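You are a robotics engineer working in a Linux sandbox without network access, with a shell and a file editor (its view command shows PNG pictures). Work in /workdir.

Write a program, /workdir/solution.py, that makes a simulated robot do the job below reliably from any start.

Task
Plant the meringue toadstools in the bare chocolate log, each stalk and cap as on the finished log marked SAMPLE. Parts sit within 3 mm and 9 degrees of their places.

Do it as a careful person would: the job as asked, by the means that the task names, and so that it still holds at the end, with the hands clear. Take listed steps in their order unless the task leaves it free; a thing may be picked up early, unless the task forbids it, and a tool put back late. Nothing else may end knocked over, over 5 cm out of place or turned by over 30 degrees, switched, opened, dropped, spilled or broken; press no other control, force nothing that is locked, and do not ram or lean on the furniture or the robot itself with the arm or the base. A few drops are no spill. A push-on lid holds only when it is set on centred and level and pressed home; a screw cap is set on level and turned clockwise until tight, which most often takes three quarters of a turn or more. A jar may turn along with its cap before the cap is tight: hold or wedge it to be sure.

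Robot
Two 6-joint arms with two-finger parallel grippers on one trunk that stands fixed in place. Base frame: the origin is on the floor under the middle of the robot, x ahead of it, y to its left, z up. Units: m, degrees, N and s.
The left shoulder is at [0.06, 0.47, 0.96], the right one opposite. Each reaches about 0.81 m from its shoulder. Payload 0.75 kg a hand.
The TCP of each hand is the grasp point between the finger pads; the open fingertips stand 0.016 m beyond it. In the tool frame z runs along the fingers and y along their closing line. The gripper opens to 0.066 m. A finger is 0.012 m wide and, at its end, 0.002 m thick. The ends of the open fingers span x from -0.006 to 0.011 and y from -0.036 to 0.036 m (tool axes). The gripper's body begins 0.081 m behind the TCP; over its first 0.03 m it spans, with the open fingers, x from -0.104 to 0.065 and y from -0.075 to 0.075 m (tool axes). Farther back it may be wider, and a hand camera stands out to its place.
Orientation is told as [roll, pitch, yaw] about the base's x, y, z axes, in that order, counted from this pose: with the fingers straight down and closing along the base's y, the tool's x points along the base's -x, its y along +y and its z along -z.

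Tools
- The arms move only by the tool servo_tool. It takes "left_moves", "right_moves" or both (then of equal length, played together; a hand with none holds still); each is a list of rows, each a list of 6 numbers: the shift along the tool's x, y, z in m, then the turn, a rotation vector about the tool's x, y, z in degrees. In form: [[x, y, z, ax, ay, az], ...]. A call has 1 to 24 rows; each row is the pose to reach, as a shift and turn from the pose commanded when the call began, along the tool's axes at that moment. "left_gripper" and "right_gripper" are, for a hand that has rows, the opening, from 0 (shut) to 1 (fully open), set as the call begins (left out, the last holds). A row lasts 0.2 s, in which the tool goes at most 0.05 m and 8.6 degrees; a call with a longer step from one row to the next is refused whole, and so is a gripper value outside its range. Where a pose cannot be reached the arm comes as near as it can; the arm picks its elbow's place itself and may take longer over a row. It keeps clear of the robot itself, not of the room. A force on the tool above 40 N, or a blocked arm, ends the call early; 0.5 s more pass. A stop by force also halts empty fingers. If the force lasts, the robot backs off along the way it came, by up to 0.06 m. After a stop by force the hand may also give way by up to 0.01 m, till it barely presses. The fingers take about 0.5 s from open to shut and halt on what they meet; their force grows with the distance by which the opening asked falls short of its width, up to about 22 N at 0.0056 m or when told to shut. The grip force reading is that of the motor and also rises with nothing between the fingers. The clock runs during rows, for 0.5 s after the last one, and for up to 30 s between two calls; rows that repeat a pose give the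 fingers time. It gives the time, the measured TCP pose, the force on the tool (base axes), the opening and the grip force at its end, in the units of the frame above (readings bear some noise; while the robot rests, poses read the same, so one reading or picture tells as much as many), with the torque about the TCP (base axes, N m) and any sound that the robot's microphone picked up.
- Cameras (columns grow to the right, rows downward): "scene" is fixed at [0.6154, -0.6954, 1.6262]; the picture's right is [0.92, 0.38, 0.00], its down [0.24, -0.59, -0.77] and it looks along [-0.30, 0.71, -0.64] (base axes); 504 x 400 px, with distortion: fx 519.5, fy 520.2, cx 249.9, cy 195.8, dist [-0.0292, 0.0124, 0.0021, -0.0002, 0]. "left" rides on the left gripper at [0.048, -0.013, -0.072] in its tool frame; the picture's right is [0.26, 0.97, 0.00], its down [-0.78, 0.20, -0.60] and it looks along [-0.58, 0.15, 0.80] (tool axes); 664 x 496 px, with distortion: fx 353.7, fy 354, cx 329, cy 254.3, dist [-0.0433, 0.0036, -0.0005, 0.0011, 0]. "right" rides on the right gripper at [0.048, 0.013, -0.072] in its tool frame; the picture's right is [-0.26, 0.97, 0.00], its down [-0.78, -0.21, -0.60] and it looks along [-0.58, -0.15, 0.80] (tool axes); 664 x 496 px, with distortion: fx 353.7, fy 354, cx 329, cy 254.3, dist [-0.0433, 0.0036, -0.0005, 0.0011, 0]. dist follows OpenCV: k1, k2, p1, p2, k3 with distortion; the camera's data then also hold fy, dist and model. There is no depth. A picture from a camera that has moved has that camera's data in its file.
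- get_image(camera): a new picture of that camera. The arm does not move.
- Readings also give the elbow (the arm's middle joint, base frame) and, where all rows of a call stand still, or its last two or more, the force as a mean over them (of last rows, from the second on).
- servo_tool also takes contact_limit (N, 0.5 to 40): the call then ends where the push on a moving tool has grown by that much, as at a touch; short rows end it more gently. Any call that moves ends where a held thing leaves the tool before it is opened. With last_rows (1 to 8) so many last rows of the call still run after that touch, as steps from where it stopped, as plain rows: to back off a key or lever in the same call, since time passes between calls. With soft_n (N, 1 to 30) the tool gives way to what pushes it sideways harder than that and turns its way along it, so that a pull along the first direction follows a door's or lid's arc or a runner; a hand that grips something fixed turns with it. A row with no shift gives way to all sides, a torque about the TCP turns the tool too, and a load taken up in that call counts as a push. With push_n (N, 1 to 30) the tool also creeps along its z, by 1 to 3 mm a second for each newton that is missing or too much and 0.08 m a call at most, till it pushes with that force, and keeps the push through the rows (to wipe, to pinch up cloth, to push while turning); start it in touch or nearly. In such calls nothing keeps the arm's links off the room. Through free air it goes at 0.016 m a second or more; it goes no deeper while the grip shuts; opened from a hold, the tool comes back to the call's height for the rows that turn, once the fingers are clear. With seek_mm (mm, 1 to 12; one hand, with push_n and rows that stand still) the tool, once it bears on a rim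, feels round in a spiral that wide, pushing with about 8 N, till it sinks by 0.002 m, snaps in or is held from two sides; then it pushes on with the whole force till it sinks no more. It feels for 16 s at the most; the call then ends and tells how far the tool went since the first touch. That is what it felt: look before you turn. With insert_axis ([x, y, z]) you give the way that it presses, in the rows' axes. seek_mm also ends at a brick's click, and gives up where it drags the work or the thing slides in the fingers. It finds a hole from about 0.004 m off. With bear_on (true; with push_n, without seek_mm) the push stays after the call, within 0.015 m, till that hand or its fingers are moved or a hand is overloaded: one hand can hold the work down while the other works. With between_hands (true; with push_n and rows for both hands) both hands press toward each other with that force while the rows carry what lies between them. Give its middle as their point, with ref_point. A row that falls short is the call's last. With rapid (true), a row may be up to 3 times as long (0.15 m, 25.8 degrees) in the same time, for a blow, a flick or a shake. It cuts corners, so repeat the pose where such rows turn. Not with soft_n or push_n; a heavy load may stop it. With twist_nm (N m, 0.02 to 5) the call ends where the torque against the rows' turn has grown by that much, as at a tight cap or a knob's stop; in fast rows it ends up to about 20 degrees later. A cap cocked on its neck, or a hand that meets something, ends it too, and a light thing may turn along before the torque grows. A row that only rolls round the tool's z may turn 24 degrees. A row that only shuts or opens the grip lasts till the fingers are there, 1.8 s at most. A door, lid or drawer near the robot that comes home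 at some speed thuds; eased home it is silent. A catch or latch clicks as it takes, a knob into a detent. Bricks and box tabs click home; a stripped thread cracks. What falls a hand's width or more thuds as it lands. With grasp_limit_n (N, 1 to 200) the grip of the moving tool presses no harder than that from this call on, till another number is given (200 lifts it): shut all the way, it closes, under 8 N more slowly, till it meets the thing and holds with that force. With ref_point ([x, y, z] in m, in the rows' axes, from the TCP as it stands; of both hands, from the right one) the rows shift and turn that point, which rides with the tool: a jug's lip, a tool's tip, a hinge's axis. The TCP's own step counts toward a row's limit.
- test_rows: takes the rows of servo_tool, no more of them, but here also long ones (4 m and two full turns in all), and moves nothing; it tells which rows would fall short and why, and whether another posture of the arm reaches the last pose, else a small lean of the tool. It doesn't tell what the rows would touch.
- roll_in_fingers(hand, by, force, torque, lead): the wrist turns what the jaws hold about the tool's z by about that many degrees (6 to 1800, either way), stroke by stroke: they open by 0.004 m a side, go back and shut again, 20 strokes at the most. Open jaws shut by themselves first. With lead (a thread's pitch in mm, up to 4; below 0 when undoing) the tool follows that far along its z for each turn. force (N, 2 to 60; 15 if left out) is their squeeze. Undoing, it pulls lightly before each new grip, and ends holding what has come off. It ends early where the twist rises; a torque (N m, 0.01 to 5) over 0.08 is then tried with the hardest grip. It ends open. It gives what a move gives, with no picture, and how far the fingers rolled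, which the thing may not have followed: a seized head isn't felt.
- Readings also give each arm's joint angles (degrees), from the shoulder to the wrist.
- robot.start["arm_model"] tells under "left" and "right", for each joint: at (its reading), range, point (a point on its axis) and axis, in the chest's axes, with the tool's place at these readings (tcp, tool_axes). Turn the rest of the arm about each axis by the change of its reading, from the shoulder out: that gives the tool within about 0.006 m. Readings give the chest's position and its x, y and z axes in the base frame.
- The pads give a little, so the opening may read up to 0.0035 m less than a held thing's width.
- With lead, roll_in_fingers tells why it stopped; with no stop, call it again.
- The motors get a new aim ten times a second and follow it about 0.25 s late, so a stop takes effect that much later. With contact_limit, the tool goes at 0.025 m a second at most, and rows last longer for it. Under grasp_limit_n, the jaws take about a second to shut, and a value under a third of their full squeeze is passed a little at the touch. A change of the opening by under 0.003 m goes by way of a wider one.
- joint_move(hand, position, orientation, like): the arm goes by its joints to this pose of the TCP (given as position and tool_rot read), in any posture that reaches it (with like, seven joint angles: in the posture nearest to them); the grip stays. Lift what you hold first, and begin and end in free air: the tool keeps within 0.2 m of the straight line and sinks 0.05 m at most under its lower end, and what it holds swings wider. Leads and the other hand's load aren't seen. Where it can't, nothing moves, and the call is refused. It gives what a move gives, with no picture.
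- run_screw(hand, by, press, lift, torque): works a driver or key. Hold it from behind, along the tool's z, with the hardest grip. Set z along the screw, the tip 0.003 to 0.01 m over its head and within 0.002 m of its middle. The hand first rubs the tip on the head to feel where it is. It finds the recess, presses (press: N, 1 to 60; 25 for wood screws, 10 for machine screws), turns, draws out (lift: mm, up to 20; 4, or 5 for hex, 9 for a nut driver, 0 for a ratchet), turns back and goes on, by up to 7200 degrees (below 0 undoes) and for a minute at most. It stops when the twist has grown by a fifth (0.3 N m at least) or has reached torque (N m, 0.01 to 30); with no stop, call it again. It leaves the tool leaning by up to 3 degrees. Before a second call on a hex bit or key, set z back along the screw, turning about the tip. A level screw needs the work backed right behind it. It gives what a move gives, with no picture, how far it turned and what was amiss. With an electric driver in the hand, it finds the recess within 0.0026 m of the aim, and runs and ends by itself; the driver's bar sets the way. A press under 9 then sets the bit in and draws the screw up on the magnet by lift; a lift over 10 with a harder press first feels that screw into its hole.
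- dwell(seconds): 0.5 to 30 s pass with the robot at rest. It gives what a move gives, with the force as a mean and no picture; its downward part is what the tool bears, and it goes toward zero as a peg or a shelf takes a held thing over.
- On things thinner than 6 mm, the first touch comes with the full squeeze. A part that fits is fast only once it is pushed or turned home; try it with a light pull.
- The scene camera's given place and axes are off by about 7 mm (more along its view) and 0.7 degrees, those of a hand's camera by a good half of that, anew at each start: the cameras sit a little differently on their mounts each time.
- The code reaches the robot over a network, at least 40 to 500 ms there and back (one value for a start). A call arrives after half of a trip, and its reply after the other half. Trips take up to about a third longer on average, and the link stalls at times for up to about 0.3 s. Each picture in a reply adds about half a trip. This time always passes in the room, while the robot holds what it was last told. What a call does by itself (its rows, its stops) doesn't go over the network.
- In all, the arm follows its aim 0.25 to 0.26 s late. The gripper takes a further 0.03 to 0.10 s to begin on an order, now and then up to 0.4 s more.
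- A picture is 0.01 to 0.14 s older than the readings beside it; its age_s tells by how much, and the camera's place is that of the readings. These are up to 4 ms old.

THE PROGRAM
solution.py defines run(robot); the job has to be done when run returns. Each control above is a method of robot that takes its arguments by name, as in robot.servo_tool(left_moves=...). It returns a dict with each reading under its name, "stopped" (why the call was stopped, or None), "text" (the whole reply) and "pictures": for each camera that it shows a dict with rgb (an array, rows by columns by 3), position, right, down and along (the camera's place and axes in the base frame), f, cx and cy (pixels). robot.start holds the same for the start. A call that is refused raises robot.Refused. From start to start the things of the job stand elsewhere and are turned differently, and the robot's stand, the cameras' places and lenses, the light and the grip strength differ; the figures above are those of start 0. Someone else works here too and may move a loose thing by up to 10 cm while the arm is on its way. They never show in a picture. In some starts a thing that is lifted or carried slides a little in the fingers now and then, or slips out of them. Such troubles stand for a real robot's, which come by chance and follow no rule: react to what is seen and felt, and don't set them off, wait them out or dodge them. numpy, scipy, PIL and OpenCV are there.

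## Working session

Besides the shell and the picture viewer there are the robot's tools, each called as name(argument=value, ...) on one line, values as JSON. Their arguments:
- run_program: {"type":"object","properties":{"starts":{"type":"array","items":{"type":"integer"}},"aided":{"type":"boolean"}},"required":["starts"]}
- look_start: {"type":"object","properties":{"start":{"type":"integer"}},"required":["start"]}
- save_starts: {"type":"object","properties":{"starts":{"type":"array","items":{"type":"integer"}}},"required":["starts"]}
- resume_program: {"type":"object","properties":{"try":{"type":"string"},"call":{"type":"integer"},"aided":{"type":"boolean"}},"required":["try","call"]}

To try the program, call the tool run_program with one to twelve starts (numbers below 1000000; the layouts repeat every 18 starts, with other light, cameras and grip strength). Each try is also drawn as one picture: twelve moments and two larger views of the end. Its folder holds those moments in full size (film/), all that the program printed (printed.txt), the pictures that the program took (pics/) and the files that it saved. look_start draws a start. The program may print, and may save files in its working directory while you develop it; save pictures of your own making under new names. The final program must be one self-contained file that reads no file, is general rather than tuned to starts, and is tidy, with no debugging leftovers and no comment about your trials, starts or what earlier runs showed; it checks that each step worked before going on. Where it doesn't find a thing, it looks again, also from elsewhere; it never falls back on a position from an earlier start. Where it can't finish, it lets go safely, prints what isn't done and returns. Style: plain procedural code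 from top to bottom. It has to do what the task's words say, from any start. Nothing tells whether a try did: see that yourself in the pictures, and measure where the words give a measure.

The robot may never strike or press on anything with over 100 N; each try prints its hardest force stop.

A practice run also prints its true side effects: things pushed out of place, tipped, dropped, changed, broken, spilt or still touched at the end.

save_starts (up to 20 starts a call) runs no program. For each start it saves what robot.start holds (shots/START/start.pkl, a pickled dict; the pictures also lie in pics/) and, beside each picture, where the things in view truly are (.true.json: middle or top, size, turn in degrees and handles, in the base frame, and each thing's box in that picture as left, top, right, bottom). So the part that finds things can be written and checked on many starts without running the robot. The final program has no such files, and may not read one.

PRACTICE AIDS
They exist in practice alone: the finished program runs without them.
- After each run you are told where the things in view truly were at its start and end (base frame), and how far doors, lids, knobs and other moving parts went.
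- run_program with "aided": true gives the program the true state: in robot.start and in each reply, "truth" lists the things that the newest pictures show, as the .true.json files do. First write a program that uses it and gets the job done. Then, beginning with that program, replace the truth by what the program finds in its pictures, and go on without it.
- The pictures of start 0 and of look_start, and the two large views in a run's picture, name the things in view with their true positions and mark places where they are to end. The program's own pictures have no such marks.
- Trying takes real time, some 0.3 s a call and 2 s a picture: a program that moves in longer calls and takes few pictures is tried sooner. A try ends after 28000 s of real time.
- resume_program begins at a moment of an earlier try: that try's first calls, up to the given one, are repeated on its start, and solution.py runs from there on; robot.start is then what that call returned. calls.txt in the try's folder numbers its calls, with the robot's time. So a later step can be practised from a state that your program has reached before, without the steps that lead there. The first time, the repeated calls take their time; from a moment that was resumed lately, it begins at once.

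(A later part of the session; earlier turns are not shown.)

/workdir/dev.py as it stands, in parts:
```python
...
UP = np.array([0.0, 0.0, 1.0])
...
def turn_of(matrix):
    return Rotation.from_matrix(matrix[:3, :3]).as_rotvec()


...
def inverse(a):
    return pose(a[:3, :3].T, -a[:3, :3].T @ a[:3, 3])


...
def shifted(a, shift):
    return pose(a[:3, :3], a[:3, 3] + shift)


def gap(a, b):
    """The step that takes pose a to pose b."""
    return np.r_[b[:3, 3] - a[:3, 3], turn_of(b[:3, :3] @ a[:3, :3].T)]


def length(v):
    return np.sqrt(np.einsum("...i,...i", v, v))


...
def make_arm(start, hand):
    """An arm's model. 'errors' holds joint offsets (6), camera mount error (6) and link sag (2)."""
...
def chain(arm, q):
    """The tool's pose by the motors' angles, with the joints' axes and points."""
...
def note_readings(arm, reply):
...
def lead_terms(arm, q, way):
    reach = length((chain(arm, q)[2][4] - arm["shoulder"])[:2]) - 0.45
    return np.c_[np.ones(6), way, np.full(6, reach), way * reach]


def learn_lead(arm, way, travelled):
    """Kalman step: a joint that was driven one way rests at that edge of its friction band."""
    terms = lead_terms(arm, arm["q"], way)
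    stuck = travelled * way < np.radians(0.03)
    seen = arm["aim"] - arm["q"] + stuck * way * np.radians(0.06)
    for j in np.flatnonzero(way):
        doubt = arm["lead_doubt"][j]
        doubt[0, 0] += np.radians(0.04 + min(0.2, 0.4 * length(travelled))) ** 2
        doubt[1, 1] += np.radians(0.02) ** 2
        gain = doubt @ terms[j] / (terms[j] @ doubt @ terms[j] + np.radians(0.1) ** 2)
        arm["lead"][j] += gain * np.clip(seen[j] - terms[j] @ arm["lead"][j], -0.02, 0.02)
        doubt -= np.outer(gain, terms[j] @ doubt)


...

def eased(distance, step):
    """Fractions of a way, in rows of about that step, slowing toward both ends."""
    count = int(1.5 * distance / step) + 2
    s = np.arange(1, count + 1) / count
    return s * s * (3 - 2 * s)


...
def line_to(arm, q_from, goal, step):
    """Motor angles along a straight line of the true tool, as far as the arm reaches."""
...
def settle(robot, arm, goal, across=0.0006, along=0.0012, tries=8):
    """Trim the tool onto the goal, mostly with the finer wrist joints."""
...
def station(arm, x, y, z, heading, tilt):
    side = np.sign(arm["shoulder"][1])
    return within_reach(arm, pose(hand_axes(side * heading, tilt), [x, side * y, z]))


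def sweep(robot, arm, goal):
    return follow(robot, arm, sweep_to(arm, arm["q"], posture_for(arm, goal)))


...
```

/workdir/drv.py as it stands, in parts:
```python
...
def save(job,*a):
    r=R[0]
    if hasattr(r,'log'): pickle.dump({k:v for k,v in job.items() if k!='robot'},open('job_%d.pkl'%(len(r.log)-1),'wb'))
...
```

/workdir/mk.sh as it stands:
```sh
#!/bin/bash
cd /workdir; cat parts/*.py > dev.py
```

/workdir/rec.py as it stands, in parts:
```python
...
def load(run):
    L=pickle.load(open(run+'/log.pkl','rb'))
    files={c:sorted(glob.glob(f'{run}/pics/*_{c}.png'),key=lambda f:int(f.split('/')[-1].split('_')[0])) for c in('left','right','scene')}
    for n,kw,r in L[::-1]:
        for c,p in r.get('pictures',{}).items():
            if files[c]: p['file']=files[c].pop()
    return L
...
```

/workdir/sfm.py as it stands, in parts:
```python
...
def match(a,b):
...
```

```bash
cd /workdir; cat parts/75_scene.py parts/90_main.py; cat hist.py; cat rec.py
```

```text
# ---------------------------------------------------------------- taking stock

TOLERANCE, TILT_TOLERANCE = 0.003, 9
SUNK = HOLE_DEPTH - 0.0005      # so much of a planted stalk is hidden


def mark_marble(job, view):
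    view["marble"] = silhouette(view, [block(BOARD, board) for board in job["boards"]], margin=4)
    return view


def look(job, arm):
    return mark_marble(job, take_view(job["robot"], arm))


def find_fixtures(job, views):
    """Note the board and the table's level; returns the two logs' poses, or fewer if they aren't seen."""
    logs = [fit_slab(views, "dark", PLATE, guess, load=LOG) for guess in find_slabs(views, "dark", PLATE, job["level"], 2)]
    if len(logs) == 2:
        job["level"] = np.mean([log[2, 3] for log in logs])
        job["boards"] = [fit_slab(views, "pale", BOARD, guess) for guess in find_slabs(views, "pale", BOARD, job["level"], 1)]
    for view in views:
        mark_marble(job, view)
    return logs


def read_sample(job, views, logs):
    """Tell the finished log from the bare one and note what belongs in each hole; False if that isn't clear."""
    readings = [(read_toadstools(views, log @ upright([0, 0, 0], yaw)), k, yaw) for k, log in enumerate(logs) for yaw in (0, np.pi)]
    toadstools, k, yaw = max(readings, key=lambda reading: sum(contrast for contrast, _, _ in reading[0]))
    if min(toadstools)[0] < 0.25:
        return False
    job["sample"], job["log"] = logs[k] @ upright([0, 0, 0], yaw), facing(views, logs[1 - k])
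    job["slots"] = [{"hole": hole, "stalk": stalk, "cap": cap, "planted": 0} for hole, (_, stalk, cap) in enumerate(toadstools)]
    print("sample:", ", ".join("%s on %s" % (cap, stalk) for _, stalk, cap in toadstools))
    return True


def follow_logs(job, logs):
    """Take over the logs' new poses: each is the nearer one, and faces the way it did."""
    before = [job["log"], job["sample"]]
    logs = min(logs, logs[::-1], key=lambda pair: sum(length(gap(old, new)[:3]) for old, new in zip(before, pair)))
    job["log"], job["sample"] = (new @ upright([0, 0, 0], np.pi * (old[:3, 0] @ new[:3, 0] < 0)) for old, new in zip(before, logs))


def misfit(kind, where, meant):
    """How far a part is from its place, in tolerances: 1 or less will do."""
    return max(length(middle(kind, where) - middle(kind, meant)) / TOLERANCE, lean(where) / TILT_TOLERANCE)


def inspect_slot(job, views, slot):
    """Count what sits properly in the slot; what sits there badly, or is of the wrong kind, is a loose part."""
    slot["planted"] = 0
    for step, kinds, sunk in ((1, CAPS, 0), (0, STALKS, SUNK)):
        meant = toadstool(job["log"], slot)[step]
        near, fits = seeing(views, middle(meant["kind"], meant["pose"]), 6), []
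        for kind in kinds:
            guess = best_match(near, kind, meant["pose"], shift_grid(0.006, 0.003, (0, 0.003, 0.006, 0.009)), sunk)[1]
            fits.append((*refit(near, kind, guess, 0.002, np.r_[[0.003] * 3, [0.06] * 3], sunk), kind))
        where, score, kind = max(fits, key=lambda fit: fit[1])
        if score > 1.1:
            right = kind == meant["kind"] and misfit(kind, where, meant["pose"]) <= 1
            slot["planted"] = step + right
            if not right:
                job["parts"].append(dict(loose_part(job, kind, where, score), float=0))
            return


def map_table(job, views):
    """Where the table or the board is flat and empty, and where things stand that are no part of the job."""
    known = [block(*slab) for slab in slabs(job)] + [piece for part in standing(job) for piece in solids(part["kind"], part["pose"])]
    grid = TABLE + job["level"] * UP
    wood = from_above(views, "wood", grid, 0.6)
    for view, layer in zip(views, wood):
        layer[sample(silhouette(view, known, margin=8), project(view, grid)) > 0] = np.nan
    foreign = np.isfinite(wood).any(0) & ~(wood > 0.4).any(0) & (TABLE[..., 0] > 0.4)
    job["clutter"] = ndimage.binary_dilation(ndimage.binary_opening(foreign, iterations=2), iterations=3)
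    # Whatever lies between things that rest on the table is table too, and not the floor beyond its edge.
    feet = np.vstack([block(*slab) for slab in slabs(job)] + [middle(part["kind"], part["pose"]) for part in job["parts"]])
    table = cv2.fillConvexPoly(np.zeros(TABLE.shape[:2], np.uint8), cv2.convexHull(np.int32(table_cells(feet)[::-1]).T.copy()), 1)
    level = ndimage.binary_erosion((table > 0) & ~job["clutter"], iterations=5)
    for board in job["boards"]:
        level &= np.abs(beyond_edge(BOARD, board, TABLE)) > 0.028
    job["level ground"] = level & (TABLE[..., 0] < 0.5)


def take_stock(job, views):
    """Work out from a survey what is planted and where the loose parts are."""
    job["parts"] = []
    for slot in job["slots"]:
        inspect_slot(job, views, slot)
    missing = {kind for _, _, kind in wanted(job)}
    for kinds in (list(STALKS), *([cap] for cap in CAPS)):
        if missing.intersection(kinds):
            job["parts"] += find_parts(job, views, kinds, TABLE[..., 0] < 0.7, least_views=2)
    map_table(job, views)
    job["sure"] = True


def get_to_know(job):
    """Calibrate the hands, read the sample and take stock; False if the logs can't be made out."""
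    robot, arms, views = job["robot"], job["arms"], []
    sweep(robot, arms["right"], station(arms["right"], *PARKING))
    for _ in VARIATIONS:
        latest = survey(job)
        views += latest
        fingers_seen = [calibrate_fingers(arm, [view for view in views if view["arm"] is arm]) for arm in arms.values()]
        for arm in arms.values():
            learn_wood(arm, [view for view in latest if view["arm"] is arm])
        job["level"] = table_level(calibrate(arms, views))
        logs = find_fixtures(job, latest)
        if all(fingers_seen) and len(logs) == 2 and read_sample(job, latest, logs):
            take_stock(job, latest)
            return True
    return False


def look_again(job):
    for arm in job["arms"].values():
        park(job, arm)
    views = survey(job)
    logs = find_fixtures(job, views)
    if len(logs) == 2:
        follow_logs(job, logs)
    take_stock(job, views)


# ---------------------------------------------------------------- the job

MOST_MOVES, MOST_SURVEYS = 45, 12


def name_of(kind):
    return kind + (" cap" if kind in CAPS else " stalk")


def carry_out(job, plan):
    """One move of one part. After any trouble but a slight shift, all that was known is in doubt."""
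    arm, kind = plan["arm"], plan["part"]["kind"]
    trouble = pick(job, plan) or deliver(job, arm, plan["goal"], plan["ease"] + EASE)
    if trouble:
        print(name_of(kind) + ":", trouble)
        job["sure"] &= trouble == "it isn't quite where it was"
        job["failures"].append((arm["hand"], kind))


def plant_all(job):
    """Plant part by part until a fresh survey shows the log complete, or nothing more can be done."""
    fresh, idle_surveys = True, 0
    for _ in range(MOST_MOVES):
        plan = next_plan(job) if job["sure"] else None
        if plan:
            carry_out(job, plan)
            fresh, idle_surveys = False, 0
        elif (fresh and not wanted(job)) or idle_surveys >= len(VARIATIONS) or job["surveys"] >= MOST_SURVEYS:
            return
        else:
            look_again(job)
            fresh, idle_surveys = True, idle_surveys + 1


def run(robot):
    job = {"robot": robot, "arms": {hand: make_arm(robot.start, hand) for hand in HANDS}, "surveys": 0,
           "boards": [], "failures": [], "chance": np.random.default_rng(0)}
    if not get_to_know(job):
        print("not done: the two logs couldn't be made out, so nothing was planted")
        return
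    plant_all(job)
    for arm in job["arms"].values():
        park(job, arm)
    for _, slot, kind in wanted(job):
        print("not done: the %s for hole %d" % (name_of(kind), slot["hole"] + 1))
    if not wanted(job):
        print("all five toadstools are planted as on the sample")
"""dev: rebuild jobs and views of an earlier run"""
import rec,glob,pickle,cv2,numpy as np,dev
from dev import *
from PIL import Image
np.set_printoptions(precision=1,suppress=True,linewidth=200)
_L={}
def log(run):
    if run not in _L: _L[run]=rec.load('/workdir/runs/'+run)
    return _L[run]
def jobat(run,call):
    ns=sorted(int(f.split('_')[-1][:-4]) for f in glob.glob(f'/workdir/runs/{run}/job_*.pkl'))
    n=max([x for x in ns if x<=call] or ns[:1]); return pickle.load(open(f'/workdir/runs/{run}/job_{n}.pkl','rb'))
class One:
    def __init__(s,r): s.r=r
    def get_image(s,**k): return s.r
def viewat(run,call,job=None):
    L=log(run); job=job or jobat(run,call)
    while L[call][0]!='get_image': call-=1
    hand=L[call][1]['camera']; arm=job['arms'][hand]; j=call
    while L[j][0] not in('servo_tool','start','dwell') or 'refused' in L[j][2]: j-=1
    note_readings(arm,L[j][2]); v=dev.take_view(One(rec.withrgb(L[call][2])),arm); v['truth']=L[call][2].get('truth',[]); v['call']=call
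    return dev.mark_marble(job,v)
def draw(view,items,scale=1,crop=None):
    """items: (kind,pose,colour)"""
    im=cv2.resize(view['rgb'],None,fx=scale,fy=scale,interpolation=cv2.INTER_CUBIC).copy()
    for kind,where,col in items:
        pts=outline(view,solids(kind,where),70)[0]
        for u,v in (project(view,pts)+.5)*scale-.5:
            if abs(u)<5000 and abs(v)<5000: cv2.circle(im,(int(round(u)),int(round(v))),1,col,-1)
    if crop: im=im[int(crop[1]*scale):int(crop[3]*scale),int(crop[0]*scale):int(crop[2]*scale)].copy()
    cv2.putText(im,str(view.get('call','')),(5,18),0,0.6,(255,255,0),2); return im
def grid(ims,out,n=2):
    h=max(i.shape[0] for i in ims);w=max(i.shape[1] for i in ims)
    ims=[np.pad(i,((0,h-i.shape[0]),(0,w-i.shape[1]),(0,0))) for i in ims]
    while len(ims)%n: ims.append(0*ims[0])
    Image.fromarray(np.vstack([np.hstack(ims[k:k+n]) for k in range(0,len(ims),n)])).save(out)
"""dev only: records calls; replays them."""
import pickle,copy,glob,numpy as np
from PIL import Image
class Rec:
    def __init__(s,robot):
        s.r=robot;s.start=robot.start;s.Refused=robot.Refused;s.log=[('start',{},s.strip(robot.start))];s.last=robot.start
    def strip(s,r):
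        r=dict(r);r['pictures']={k:{a:b for a,b in v.items() if a!='rgb'} for k,v in r.get('pictures',{}).items()};return r
    def __getattr__(s,n):
        def f(**kw):
            try: r=getattr(s.r,n)(**kw)
            except s.r.Refused as e:
                s.log.append((n,kw,{'refused':str(e)}));raise
            s.log.append((n,kw,s.strip(r)));s.last=r;return r
        return f
    def save(s): pickle.dump(s.log,open('log.pkl','wb'))
def load(run):
    L=pickle.load(open(run+'/log.pkl','rb'))
    files={c:sorted(glob.glob(f'{run}/pics/*_{c}.png'),key=lambda f:int(f.split('/')[-1].split('_')[0])) for c in('left','right','scene')}
    for n,kw,r in L[::-1]:
        for c,p in r.get('pictures',{}).items():
            if files[c]: p['file']=files[c].pop()
    return L
def withrgb(r):
    r=dict(r);r['pictures']={c:dict(p,rgb=np.array(Image.open(p['file']).convert('RGB'))) for c,p in r.get('pictures',{}).items() if 'file' in p};return r
class End(BaseException):pass
class Replay:
    class Refused(Exception):pass
    def __init__(s,run):
        s.L=load(run);s.i=1;s.start=withrgb(s.L[0][2]);s.last=s.start
    def __getattr__(s,n):
        def f(**kw):
            if s.i>=len(s.L): raise End('end of log')
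            m,k,r=s.L[s.i]
            if m!=n or (n=='get_image' and k!=kw): raise End(f'diverged at call {s.i}: {n} vs {m}')
            s.i+=1
            if 'refused' in r: raise s.Refused(r['refused'])
            s.last=withrgb(r);return s.last
        return f
```

```bash
cd /workdir; cat lg.py pv.py an24.py ev14.py; head -30 truths.txt; python - <<'E'
import rec
L=rec.load('runs/014_start4')
seen=set()
import re
for i,(n,k,r) in enumerate(L):
    t=r.get('text','')
    ls=[l for l in t.split('\n') if not re.match(r'^(t|left_|right_|chest)',l)]
    s=re.sub(r'[-0-9.]+','#',' | '.join(ls))[:300]
    if s not in seen: seen.add(s); print(i,n,' | '.join(ls)[:400])
print(L[5][2].keys())
E
```

```text
"""lg.py run from to hand kind : calls with readings"""
import rec,sys,numpy as np
np.set_printoptions(precision=1,suppress=True,linewidth=200)
run,a,b,hand=sys.argv[1:5]; kind=sys.argv[5] if len(sys.argv)>5 else 'zzz'
L=rec.load(run)
for i in range(int(a),min(int(b)+1,len(L))):
    n,k,r=L[i]
    if n=='get_image':
        c=np.array(r['pictures'][k['camera']]['position'])
        print(i,'img',[(np.array(t['centre'])*1000,t.get('tilt')) for t in r.get('truth',[]) if t['name'].startswith(kind) and np.linalg.norm(np.array(t['centre'])-c)<0.2])
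    elif 'refused' in r: print(i,'REFUSED',r['refused'],np.array(k.get(hand+'_moves'))[:2]*[1000,1000,1000,1,1,1])
    else: print(i,len(k.get(hand+'_moves',[])),r.get('t'),np.array(r[hand+'_position'])*1000,r[hand+'_tool_rot'],'w',r[hand+'_grip_width'],r[hand+'_finger_force'],'F',r[hand+'_contact_force'],'q',r[hand+'_joint angles'],r['stopped'] or '')
"""pv.py run out.png call call ... : crops of the pictures taken at (or just before) these calls"""
import sys,rec,numpy as np,cv2
from PIL import Image
run,out=sys.argv[1:3]; L=rec.load(run); ims=[]; crop='-c' in sys.argv
for c in [a for a in sys.argv[3:] if a!='-c']:
    i=min(int(c),len(L)-1)
    while not (L[i][0]=='get_image'): i-=1
    p=list(L[i][2]['pictures'].values())[0]; im=np.array(Image.open(p['file']).convert('RGB'))
    if crop: im=cv2.resize(im[130:440,170:500],None,fx=1.5,fy=1.5,interpolation=cv2.INTER_CUBIC)
    im=np.ascontiguousarray(im); cv2.putText(im,'%d %s'%(i,L[i][1]['camera']),(5,18),0,0.6,(255,255,0),2); ims.append(im)
n=3 if crop else 2
while len(ims)%n: ims.append(0*ims[0])
Image.fromarray(np.vstack([np.hstack(ims[k:k+n]) for k in range(0,len(ims),n)])).save(out)
"""errors of the last look before insertion, in heading coordinates"""
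from hist import *
import sys,os
def truelog(L,call):
    for i in range(call,-1,-1):
        for t in L[i][2].get('truth',[]):
            if t['name'].startswith('bare'): return t
def rows(run):
    L=log(run); EV=pickle.load(open(f'/workdir/runs/{run}/events.pkl','rb')); out=[]
    for a,b in zip(EV,EV[1:]):
        if a['tag']=='in_hand' and b['tag']=='goal' and b['n']==2 and b['res'] is not None and b['goal']['slot'] and a['res'] is not None:
            job=jobat(run,a['call']); v=viewat(run,a['call'],job); k=b['kind']; slot=b['goal']['slot']
            tool=v['camera']@v['arm']['tool_in_camera']; e=middle(k,tool@a['res'])
            near=lambda kind,p:min((t for t in v['truth'] if t['name'].startswith(kind+' toad')),key=lambda t:length(t['centre']-p))
            t=near(k,e); de=e-t['centre']; dg0=middle(k,tool@a['load']['gripped'])-t['centre']
            if k in STALKS:
                tl=truelog(L,a['call']); P=upright(np.array(tl['centre'])*[1,1,0]+[0,0,.9],np.radians(tl['yaw']))
                hole=min((apply(P@upright([0,0,0],y),HOLES[slot['hole']]) for y in (0,np.pi)),key=lambda h:length(h-b['res'][:3,3]))
                dg=b['res'][:3,3]+(HOLE_DEPTH-.0015)*UP-hole; ds=b['goal']['pose'][:3,3]+(HOLE_DEPTH-.0015)*UP-hole
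            else:
                s=near(slot['stalk'],b['res'][:3,3]); top=np.array(s['centre'])+(STALKS[slot['stalk']]/2-SOCKET_DEPTH+.0015)*UP
                dg=b['res'][:3,3]-top; ds=b['goal']['pose'][:3,3]-top
            h=unit(v['camera'][:3,2]*[1,1,0]); h=unit((e-v['camera'][:3,3])*[1,1,0]); B=np.array([h,np.cross(UP,h),UP])
            out.append((run,a['call'],k,v['arm']['hand'][0],np.degrees(np.arccos(-tool[2,2])),B@(de-dg)*1000,B@(dg-ds)*1000,lean(tool@a['res']),t.get('tilt')))
    return out
if __name__=='__main__':
    A=sum((rows(r) for r in sys.argv[1:]),[])
    for grp in (STALKS,CAPS):
        S=[x for x in A if x[2] in grp]
        if grp is STALKS:
            for x in S: print('%-12s %3d %-6s %s tilt %2.0f  part-goal err %s  goal-survey %s lean %.1f/%s'%x)
        E=np.array([x[5] for x in S]); print('mean',E.mean(0),'sd',E.std(0),'max',np.abs(E).max(0),'goal-survey',np.mean([x[6] for x in S],0),np.std([x[6] for x in S],0))
"""replay the moves of old runs from their job pickles, and record the states"""
import sys,glob,pickle,copy,os
import dev014 as dev; sys.modules['dev']=dev
import rec,drv
from dev014 import *
for run in sys.argv[1:]:
    d='/workdir/runs/'+run; r=rec.Replay(d); drv.R[0]=r; EV=[]
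    if not hasattr(drv,'done'):
        drv.done=1
        cur={}
        def note(tag,**k): cur['EV'].append(dict(tag=tag,call=cur['r'].i-1,move=cur['n'],**copy.deepcopy(k)))
        drv.hook('in_hand',None,lambda res,dt,v,load:note('in_hand',res=res,load=load,who=sys._getframe(2).f_code.co_name))
        drv.hook('locate_goal',None,lambda res,dt,job,v,k,g:note('goal',res=res,kind=k,goal=g,n=len(v)))
        drv.hook('refit',None,lambda res,dt,views,kind,guess,*a:sys._getframe(2).f_code.co_name in('pick','confirm') and note(sys._getframe(2).f_code.co_name,res=res,kind=kind,guess=guess,n=len(views)))
    cur.update(EV=EV,r=r)
    for n in sorted(int(f.split('_')[-1][:-4]) for f in glob.glob(d+'/job_*.pkl')):
        job=pickle.load(open(f'{d}/job_{n}.pkl','rb')); job['robot']=r; r.i=n+1; cur['n']=n
        try:
            pl=dev.next_plan(job)
            if pl: dev.carry_out(job,pl)
        except (rec.End,r.Refused) as e: print(run,n,e)
    pickle.dump(EV,open(d+'/events.pkl','wb')); print(run,len(EV),flush=True)
== 0 [0.3163, 0.2735, 1.1226] [0.3007, -0.47, 1.1585] [0.0001, -0.0001, 0.96] [ 0.6154 -0.6954  1.6262]
   marble meringue board            [0.331, 0.074, 0.904] [0.36, 0.125, 0.008] -86.0 0 True 
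   brown food colour bottle         [0.596, -0.463, 0.932] [0.025, 0.025, 0.064] -90.0 0 False 
   red toadstool cap                [0.372, 0.222, 0.917] [0.044, 0.043, 0.019] -54.0 0 True 
   yellow toadstool cap             [0.343, -0.181, 0.909] [0.036, 0.035, 0.019] 54.0 0 True 
   brown toadstool cap              [0.617, 0.106, 0.909] [0.04, 0.039, 0.019] -134.0 0 True 
   red toadstool cap                [0.285, 0.078, 0.917] [0.044, 0.043, 0.019] -123.0 0 True 
   yellow toadstool cap             [0.293, 0.219, 0.917] [0.036, 0.035, 0.019] 70.0 0 True 
   brown food colour cap            [0.596, -0.463, 0.965] [0.019, 0.019, 0.026] -90.0 0 False 
   squirrel lid                     [0.688, -0.344, 1.018] [0.167, 0.142, 0.12] -90.0 0 True 
   bare chocolate log               [0.49, 0.11, 0.918] [0.28, 0.11, 0.036] -90.0 0 True 
   finished toadstool log           [0.5, 0.44, 0.941] [0.28, 0.11, 0.083] -90.0 0 True 
   tall toadstool stalk             [0.442, -0.139, 0.925] [0.018, 0.018, 0.05] 86.0 0 True 
   short toadstool stalk            [0.397, 0.3, 0.918] [0.018, 0.018, 0.036] -73.0 0 True 
   tall toadstool stalk             [0.314, 0.023, 0.933] [0.018, 0.018, 0.05] -62.0 0 True 
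   short toadstool stalk            [0.458, -0.084, 0.918] [0.018, 0.018, 0.036] 35.0 0 True 
   tall toadstool stalk             [0.435, -0.048, 0.908] [0.018, 0.018, 0.05] 98.0 94 True 
== 1 [0.2642, 0.1209, 1.1207] [0.2737, -0.095, 1.1206] [-0.0002, -0.0002, 0.9599] [ 0.8973 -0.4305  2.0237]
   marble meringue board            [0.335, -0.01, 0.904] [0.36, 0.125, 0.008] -90.0 0 True 
   red toadstool cap                [0.513, -0.225, 0.909] [0.044, 0.043, 0.019] 160.0 0 True 
   yellow toadstool cap             [0.358, -0.031, 0.917] [0.036, 0.035, 0.019] -162.0 0 True 
   brown toadstool cap              [0.364, 0.071, 0.917] [0.04, 0.039, 0.019] 76.0 0 True 
   red toadstool cap                [0.295, 0.307, 0.909] [0.044, 0.043, 0.019] 129.0 0 True 
   yellow toadstool cap             [0.396, 0.213, 0.909] [0.036, 0.035, 0.019] 160.0 0 True 
   bare chocolate log               [0.49, 0.01, 0.918] [0.28, 0.11, 0.036] -90.0 0 True 
   finished toadstool log           [0.5, 0.34, 0.941] [0.28, 0.11, 0.083] -90.0 0 True 
   tall toadstool stalk             [0.321, -0.232, 0.925] [0.018, 0.018, 0.05] 131.0 0 True 
   short toadstool stalk            [0.246, -0.006, 0.918] [0.018, 0.018, 0.036] -119.0 0 True 
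   tall toadstool stalk             [0.33, 0.235, 0.925] [0.018, 0.018, 0.05] 153.0 0 True 
   short toadstool stalk            [0.588, 0.012, 0.918] [0.018, 0.018, 0.036] -37.0 0 True 
0 start 
1 servo_tool right joints allow a turn about the tool's z of: [190.0, -160.0]
2 servo_tool left joints allow a turn about the tool's z of: [190.0, -160.0]
134 servo_tool right hand out of reach, approached as far as the arm can: row 17 (row 17: joint 5 at its end (1 is at the shoulder); short by 0.003 m and 1.0 degrees) | right joints allow a turn about the tool's z of: [150.0, -200.0]
dict_keys(['stopped', 'text', 'taken', 'truth', 'pictures'])
```

```bash
cd /workdir; python lg.py 014_start10 128 148; python pv.py 014_start10 v/a.png 133 136 141 144
```

```text
Traceback (most recent call last):
  File "/workdir/lg.py", line 4, in <module>
    run,a,b,hand=sys.argv[1:5]; kind=sys.argv[5] if len(sys.argv)>5 else 'zzz'
    ^^^^^^^^^^^^
ValueError: not enough values to unpack (expected 4, got 3)
Traceback (most recent call last):
  File "/workdir/pv.py", line 4, in <module>
    run,out=sys.argv[1:3]; L=rec.load(run); ims=[]; crop='-c' in sys.argv
                             ~~~~~~~~^^^^^
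  File "/workdir/rec.py", line 18, in load
    L=pickle.load(open(run+'/log.pkl','rb'))
                  ~~~~^^^^^^^^^^^^^^^^^^^^^
FileNotFoundError: [Errno 2] No such file or directory: '014_start10/log.pkl'
```

```bash
cd /workdir; python lg.py runs/014_start10 132 148 left tall | cut -c1-220; python lg.py runs/014_start10 132 148 right tall | cut -c1-220; python pv.py runs/014_start10 v/a.png 133 136 141 144; python - <<'E'
import rec
L=rec.load('runs/014_start4')
print(L[134][2]['text']); print(L[134][2].keys())
E
grep -n "13[0-9] t\|14[0-9] t" runs/014_start10/debug.txt
```

```text
132 img [(array([ 542., -170.,  947.]), 0), (array([ 533.,  -81., 1004.]), 0)]
133 0 317.0 [ 264.5  523.3 1169.9] [-0.8, 0.3, 0.4] w 0.0659 0.1 F [-0.2, 0.1, 0.1] q [-15.2, -23.6, 0.0, 91.9, 0.7, 112.2, -14.6] 
134 img [(array([ 542., -170.,  947.]), 0), (array([ 532.,  -87., 1000.]), 0)]
135 0 321.1 [ 264.5  523.3 1169.9] [-0.8, 0.3, 0.4] w 0.0659 0.0 F [-0.1, 0.2, 0.7] q [-15.2, -23.6, 0.0, 91.9, 0.7, 112.2, -14.6] 
136 img [(array([ 542., -170.,  947.]), 0), (array([540., -77., 975.]), 2)]
137 0 324.2 [ 264.5  523.3 1169.9] [-0.8, 0.3, 0.4] w 0.0659 0.0 F [-0.3, 0.0, -0.1] q [-15.2, -23.6, 0.0, 91.9, 0.7, 112.2, -14.6] 
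138 0 325.8 [ 264.5  523.3 1169.9] [-0.8, 0.3, 0.4] w 0.0659 0.0 F [0.5, 0.0, 0.2] q [-15.2, -23.6, 0.0, 91.9, 0.7, 112.2, -14.6] 
139 0 327.8 [ 264.5  523.3 1169.9] [-0.8, 0.3, 0.4] w 0.0659 0.0 F [0.3, -0.9, -0.9] q [-15.2, -23.6, 0.0, 91.9, 0.7, 112.2, -14.6] 
140 0 330.0 [ 264.5  523.3 1169.9] [-0.8, 0.3, 0.4] w 0.0659 0.1 F [-0.1, -1.1, -0.5] q [-15.2, -23.6, 0.0, 91.9, 0.7, 112.2, -14.6] 
141 img [(array([ 542., -170.,  947.]), 0), (array([546., -70., 957.]), 22)]
142 0 333.1 [ 264.5  523.3 1169.9] [-0.8, 0.3, 0.4] w 0.0659 0.1 F [0.0, 0.0, 0.1] q [-15.2, -23.6, 0.0, 91.9, 0.7, 112.2, -14.6] 
143 0 336.3 [ 264.5  523.3 1169.9] [-0.8, 0.3, 0.4] w 0.0659 0.0 F [-0.3, 1.4, 0.3] q [-15.2, -23.6, 0.0, 91.9, 0.7, 112.2, -14.6] 
144 img [(array([ 542., -170.,  947.]), 0), (array([550., -66., 952.]), 40)]
145 0 342.6 [ 264.5  523.3 1169.9] [-0.8, 0.3, 0.4] w 0.0659 0.1 F [0.3, -0.5, 0.1] q [-15.2, -23.6, 0.0, 91.9, 0.7, 112.2, -14.6] 
146 0 344.6 [ 264.5  523.3 1169.9] [-0.8, 0.3, 0.4] w 0.0659 0.0 F [0.0, 0.3, 0.1] q [-15.2, -23.6, 0.0, 91.9, 0.7, 112.2, -14.6] 
147 24 350.3 [ 347.9  249.4 1076.9] [13.3, 19.6, -99.2] w 0.0659 0.0 F [-4.3, 5.5, -3.9] q [50.1, 0.4, 0.0, 89.4, -23.4, 92.4, -52.0] 
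148 21 355.2 [147.5  26.9 988. ] [0.5, 39.6, 176.6] w 0.0659 0.1 F [0.4, -1.5, 2.7] q [95.2, 17.7, 0.0, 88.9, -40.7, 77.9, -77.9] 
132 img [(array([ 542., -170.,  947.]), 0), (array([ 533.,  -81., 1004.]), 0)]
133 11 317.0 [ 530.2  -88.  1010.9] [3.0, -30.5, 46.8] w 0.0157 9.8 F [5.4, 4.1, -0.6] q [36.4, 31.5, 0.0, 58.9, 9.5, 60.4, -13.8] 
134 img [(array([ 542., -170.,  947.]), 0), (array([ 532.,  -87., 1000.]), 0)]
135 10 321.1 [539.1 -78.1 985.2] [2.8, -32.4, 46.9] w 0.0157 9.5 F [11.7, 7.6, 1.3] q [36.7, 33.6, 0.0, 60.8, 10.1, 54.5, -14.7] 
136 img [(array([ 542., -170.,  947.]), 0), (array([540., -77., 975.]), 2)]
137 5 324.2 [539.  -77.9 981.5] [2.8, -32.1, 46.8] w 0.0157 9.8 F [-1.2, -2.3, 2.0] q [36.7, 33.9, 0.0, 60.9, 10.0, 54.3, -14.6] 
138 4 325.8 [538.3 -77.7 974.4] [2.9, -31.1, 46.7] w 0.0157 10.0 F [-8.7, -8.1, -2.7] q [36.8, 34.6, 0.0, 60.7, 9.8, 54.8, -14.3] 
139 6 327.8 [540.  -76.2 969.1] [3.0, -32.1, 46.3] w 0.0158 10.0 F [7.6, 4.6, 8.8] q [36.8, 34.7, 0.0, 62.0, 10.1, 52.5, -14.4] 
140 7 330.0 [540.2 -76.5 964.7] [2.7, -32.3, 46.6] w 0.0159 10.6 F [7.1, 7.0, 7.8] q [36.8, 34.6, 0.0, 62.9, 10.2, 51.4, -14.8] 
141 img [(array([ 542., -170.,  947.]), 0), (array([546., -70., 957.]), 22)]
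142 5 333.1 [537.8 -78.7 957.6] [3.1, -31.0, 46.5] w 0.0258 0.1 F [0.2, 0.6, 2.2] q [36.7, 35.0, 0.0, 63.3, 10.3, 52.1, -14.9] 
143 12 336.3 [532.3 -85.  994.7] [3.3, -30.0, 46.7] w 0.0258 0.1 F [11.0, 9.2, 2.9] q [36.5, 32.9, 0.0, 59.4, 9.7, 59.0, -14.0] 
144 img [(array([ 542., -170.,  947.]), 0), (array([550., -66., 952.]), 40)]
145 24 342.6 [ 285.1 -516.4 1168.1] [1.7, -1.4, 0.0] w 0.0258 0.2 F [5.8, -0.6, 3.5] q [-13.4, -21.4, 0.0, 90.5, 2.1, 110.0, -12.8] 
146 6 344.6 [ 274.1 -520.  1168.7] [1.8, -1.0, -1.6] w 0.0258 0.1 F [6.5, -0.8, 4.9] q [-15.0, -22.8, 0.0, 91.6, 2.1, 110.8, -12.7] 
147 0 350.3 [ 273.1 -520.2 1168.1] [1.8, -0.8, -1.7] w 0.0258 0.0 F [4.6, -0.6, 2.7] q [-15.1, -23.0, 0.0, 91.8, 2.1, 110.9, -12.7] 
148 0 355.2 [ 272.4 -520.3 1168.2] [1.8, -0.8, -1.7] w 0.0258 0.1 F [3.4, -0.8, 1.5] q [-15.1, -23.0, 0.0, 91.8, 2.1, 110.9, -12.7] 
t: 399.4
left_position: [0.2683, 0.5221, 1.1727]
left_tool_rot: [-0.9, -1.3, -0.5]
left_contact_force: [1.8, 0.1, 0.2]
left_ft_torque: [0.02, -0.03, -0.03]
left_grip_width: 0.026
left_finger_force: 0.0
left_joint angles: [-15.2, -23.7, 0.0, 91.4, 1.3, 111.3, -15.3]
left_elbow: [-0.0015, 0.4517, 1.2583]
right_position: [0.4791, -0.283, 0.9815]
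right_tool_rot: [2.3, 33.5, -0.5]
right_contact_force: [4.5, 2.3, 2.0]
right_ft_torque: [0.03, -0.17, -0.09]
right_grip_width: 0.026
right_finger_force: 0.1
right_joint angles: [18.6, 46.8, 0.0, 38.2, 15.5, 125.4, 25.3]
right_elbow: [0.3055, -0.3864, 1.1183]
right hand out of reach, approached as far as the arm can: row 17 (row 17: joint 5 at its end (1 is at the shoulder); short by 0.003 m and 1.0 degrees)
right joints allow a turn about the tool's z of: [150.0, -200.0]
chest position: [-0.0, 0.0001, 0.96]
chest axes: [[1.0, 0.0, 0.0], [0.0, 1.0, 0.0], [0.0, 0.0, 1.0]]
dict_keys(['stopped', 'text', 't', 'left_position', 'left_tool_rot', 'left_contact_force', 'left_ft_torque', 'left_grip_width', 'left_finger_force', 'left_joint angles', 'left_elbow', 'right_position', 'right_tool_rot', 'right_contact_force', 'right_ft_torque', 'right_grip_width', 'right_finger_force', 'right_joint angles', 'right_elbow', 'right hand out of reach, approached as far as the arm can', "right joints allow a turn about the tool's z of", 'chest position', 'chest axes', 'truth', 'pictures'])
63:[131 t=308]   pick None open 15.8
64:[133 t=313]   in_hand [-3.5 -0.1 -1.6  0.8  0.3 -0.5] open 15.7 (0.8s)
65:[133 t=313]   bring: it slid in the fingers
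66:[135 t=317]   in_hand [-3.6 -0.1 -2.   0.6  1.8 -0.4] open 15.7 (0.8s)
67:[135 t=317]   goal [-1.  -0.5  0.2] (0.1s)
68:[137 t=321]   in_hand [-3.5 -0.1 -1.6  0.7  0.6 -0.4] open 15.7 (0.8s)
69:[137 t=321]   goal [-1.  -0.3  0.2] (0.1s)
70:[139 t=326]   settle True [ 0.  -0.2  1.3  0.1 -0.1 -0. ]
71:[142 t=330]   in_hand [-0.2  0.1 -0.3 -0.4 -0.   0.2] open 15.9 (0.7s)
72:[142 t=330]   lodged None [ 0.5  1.2  1.7  1.9 -0.2  0. ]
73:[145 t=336]   refit[confirm] tall [0.2 0.6 0. ] lean 0.6 score 1.26
74:[145 t=336]   confirm True
75:[145 t=336] PLAN tall at [241.1  24.5 907.4] lean 94 -> hole 4 by left cost 2.2 ease 0 tilt 39 open 32 (0s)
```

View /workdir/v/a.png

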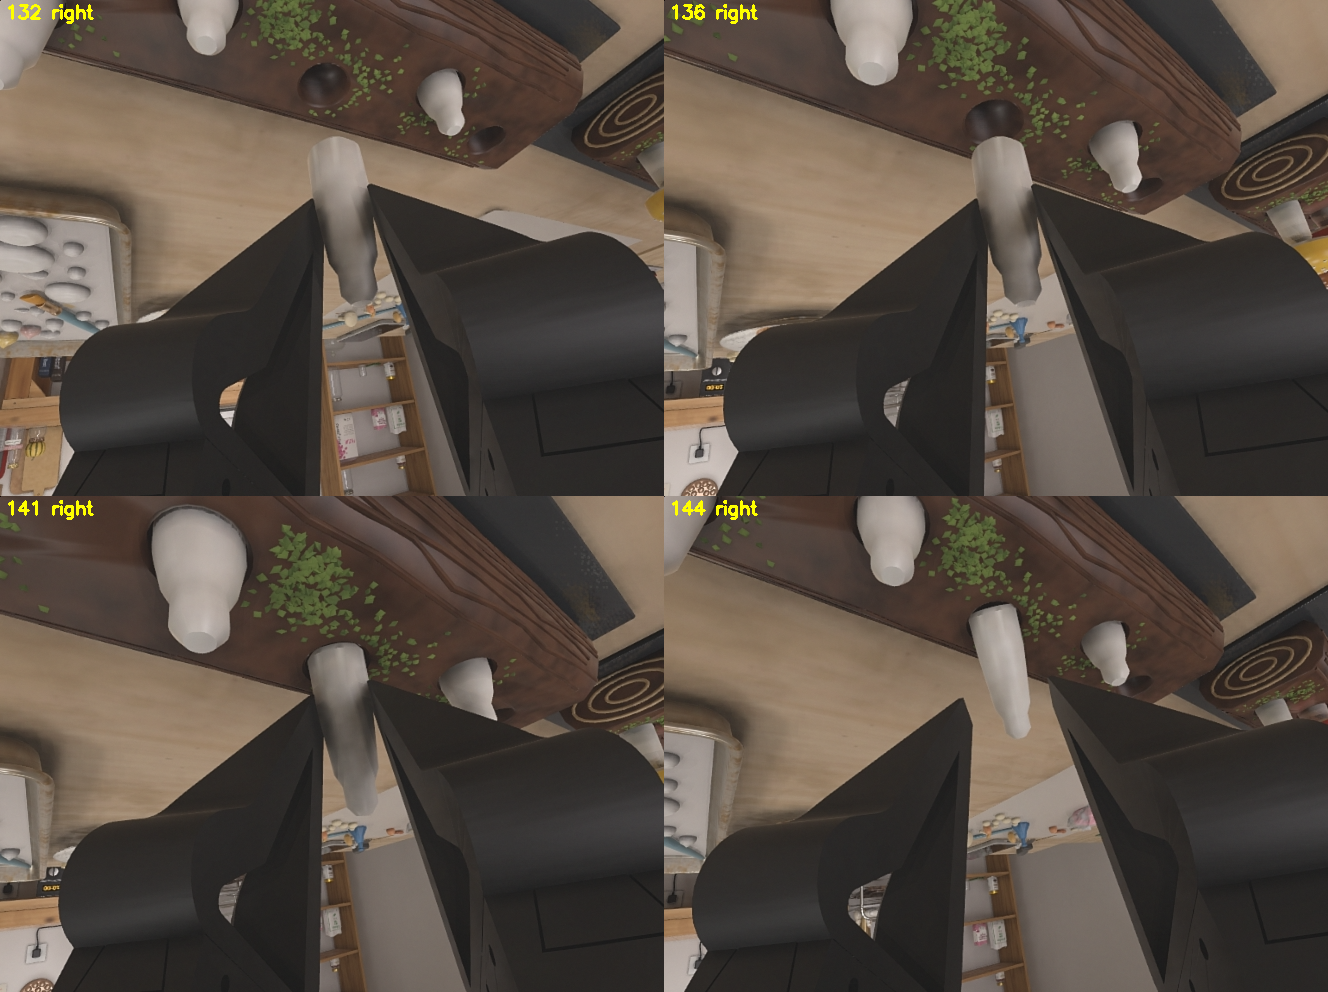

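```bash
cd /workdir; python - <<'E'
import re
s=open('parts/20_arm.py').read()
a=s.index('def learn_lead'); b=s.index('def eased')
new='''def learn_lead(arm, aim, way, travelled):
    """Kalman step: a joint that was driven one way rests at that edge of its friction band."""
    terms = lead_terms(arm, arm["q"], way)
    stuck = travelled * way < np.radians(0.03)
    seen = aim - arm["q"] + stuck * way * np.radians(0.06)
    for j in np.flatnonzero(way):
        doubt = arm["lead_doubt"][j]
        doubt[0, 0] += np.radians(0.04 + min(0.2, 0.4 * length(travelled))) ** 2
        doubt[1, 1] += np.radians(0.02) ** 2
        gain = doubt @ terms[j] / (terms[j] @ doubt @ terms[j] + np.radians(0.1) ** 2)
        arm["lead"][j] += gain * np.clip(seen[j] - terms[j] @ arm["lead"][j], -0.02, 0.02)
        doubt -= np.outer(gain, terms[j] @ doubt)


def aim_for(arm, q, way):
    """The motors' aim that drives the joints to q, each the given way."""
    return np.clip(q + (lead_terms(arm, q, way) * arm["lead"]).sum(1), *(arm["range"] + [0.02, -0.02]).T)


def subdivided(arm, before, after):
    """Aims that lead from one to the other in steps short enough for a row."""
    step = gap(chain(arm, before)[0], chain(arm, after)[0])
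    if length(step[:3]) < 0.045 and length(step[3:]) < 0.135:
        return [after]
    return subdivided(arm, before, (before + after) / 2) + subdivided(arm, (before + after) / 2, after)


def send(robot, arm, aims, **options):
    """Send motor aims as rows; returns why the arm stopped, if it did."""
    aims = sum((subdivided(arm, before, after) for before, after in zip([arm["aim"], *aims], aims)), [])
    for first in range(0, len(aims), 24):
        steps = [inverse(chain(arm, arm["aim"])[0]) @ chain(arm, aim)[0] for aim in aims[first:first + 24]]
        rows = [np.r_[step[:3, 3], np.degrees(turn_of(step))].tolist() for step in steps]
        reply = robot.servo_tool(**{arm["hand"] + "_moves": rows}, **options)
        note_readings(arm, reply)
        arm["aim"] = aims[first + len(rows) - 1]
        resting = aim_for(arm, arm["q"], np.zeros(6))
        astray = "out of reach" in reply["text"] or np.abs(arm["aim"] - resting).max() > np.radians(5)
        if reply["stopped"] or astray:
            arm["aim"] = resting
            arm["lead_doubt"][:, 0, 0] += np.radians(0.5) ** 2
            return reply["stopped"] or "it can't follow"
    return None


def follow(robot, arm, path, learn=True):
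    """Run through a path of motor angles, each joint led by what its sag and friction need.

    The last row takes the lead for friction off again, as the joints would creep on under it.
    """
    begin = arm["q"].copy()
    anchor, way, aims = begin.copy(), np.zeros(6), []
    for q in path:
        moved = np.abs(q - anchor) > np.radians(0.025)
        way[moved], anchor[moved] = np.sign(q - anchor)[moved], q[moved]
        aims.append(np.where(way == 0, arm["aim"], aim_for(arm, q, way)))
    slack = np.where(way == 0, arm["aim"], aim_for(arm, path[-1], RELAX[0] * way))
    stopped = send(robot, arm, aims + aims[-1:] * RELAX[1] + [slack])
    if stopped:
        print(arm["hand"], "arm stopped:", stopped)
    elif learn:
        learn_lead(arm, aims[-1], way, arm["q"] - begin)
    return stopped


RELAX = [0.2, 2]


'''
s=s[:a]+new+s[b:]
open('parts/20_arm.py','w').write(s)
E
./mk.sh
cat > exp1.py <<'E'
import sys; sys.path.insert(0,'/workdir')
import dev, rec, pickle
from dev import *
np.set_printoptions(precision=2,suppress=True,linewidth=200)
def main(robot):
    robot=rec.Rec(robot); arm=make_arm(robot.start,'right'); out=[]
    def rest(tag,goal=None):
        q0=arm['q'].copy(); t0=chain(arm,q0)[0]; s=''
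        for d in (1.5,):
            note_readings(arm,robot.dwell(seconds=d)); s+=' creep %s mm %s'%(np.degrees(arm['q']-q0),gap(t0,chain(arm,arm['q'])[0])[:3]*1000)
        print(tag,'miss',np.degrees(q0-goal),gap(chain(arm,goal)[0],t0)[:3]*1000,s)
    for place in [(0.3,0.4,1.15,0,0),(0.42,0.3,1.13,0,20),(0.3,0.35,1.15,-30,0),(0.45,0.25,1.12,-20,30)]:
        sweep(robot,arm,station(arm,*place))
    for relax in ([1,1],[0.3,2],[0,2],[0,4]):
        dev.RELAX[:]=relax; print('RELAX',relax)
        for place in [(0.40,0.35,1.12,0,10),(0.52,0.2,1.10,-35,30)]:
            g=station(arm,*place); sweep(robot,arm,shifted(g,0.04*UP))
            p=line_to(arm,arm['q'],g,0.012); follow(robot,arm,p); rest('line',p[-1])
            n=len(robot.log); ok=settle(robot,arm,g,0.0006,0.002); print('settle',ok,len(robot.log)-n); rest('settle',p[-1])
            for d in (1.0,0.8):
                q=arm['q']+np.radians([0,d,0,0,0,0]); follow(robot,arm,[arm['q']+(q-arm['q'])*s for s in (.25,.6,.9,1)]); rest('sink',q)
    print(np.degrees(arm['lead'])); robot.save()
E
cat > solution.py <<'E'
import sys; sys.path.insert(0,'/workdir')
import exp1
def run(robot):
    exp1.main(robot)
E
```

```text
(no output)
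```

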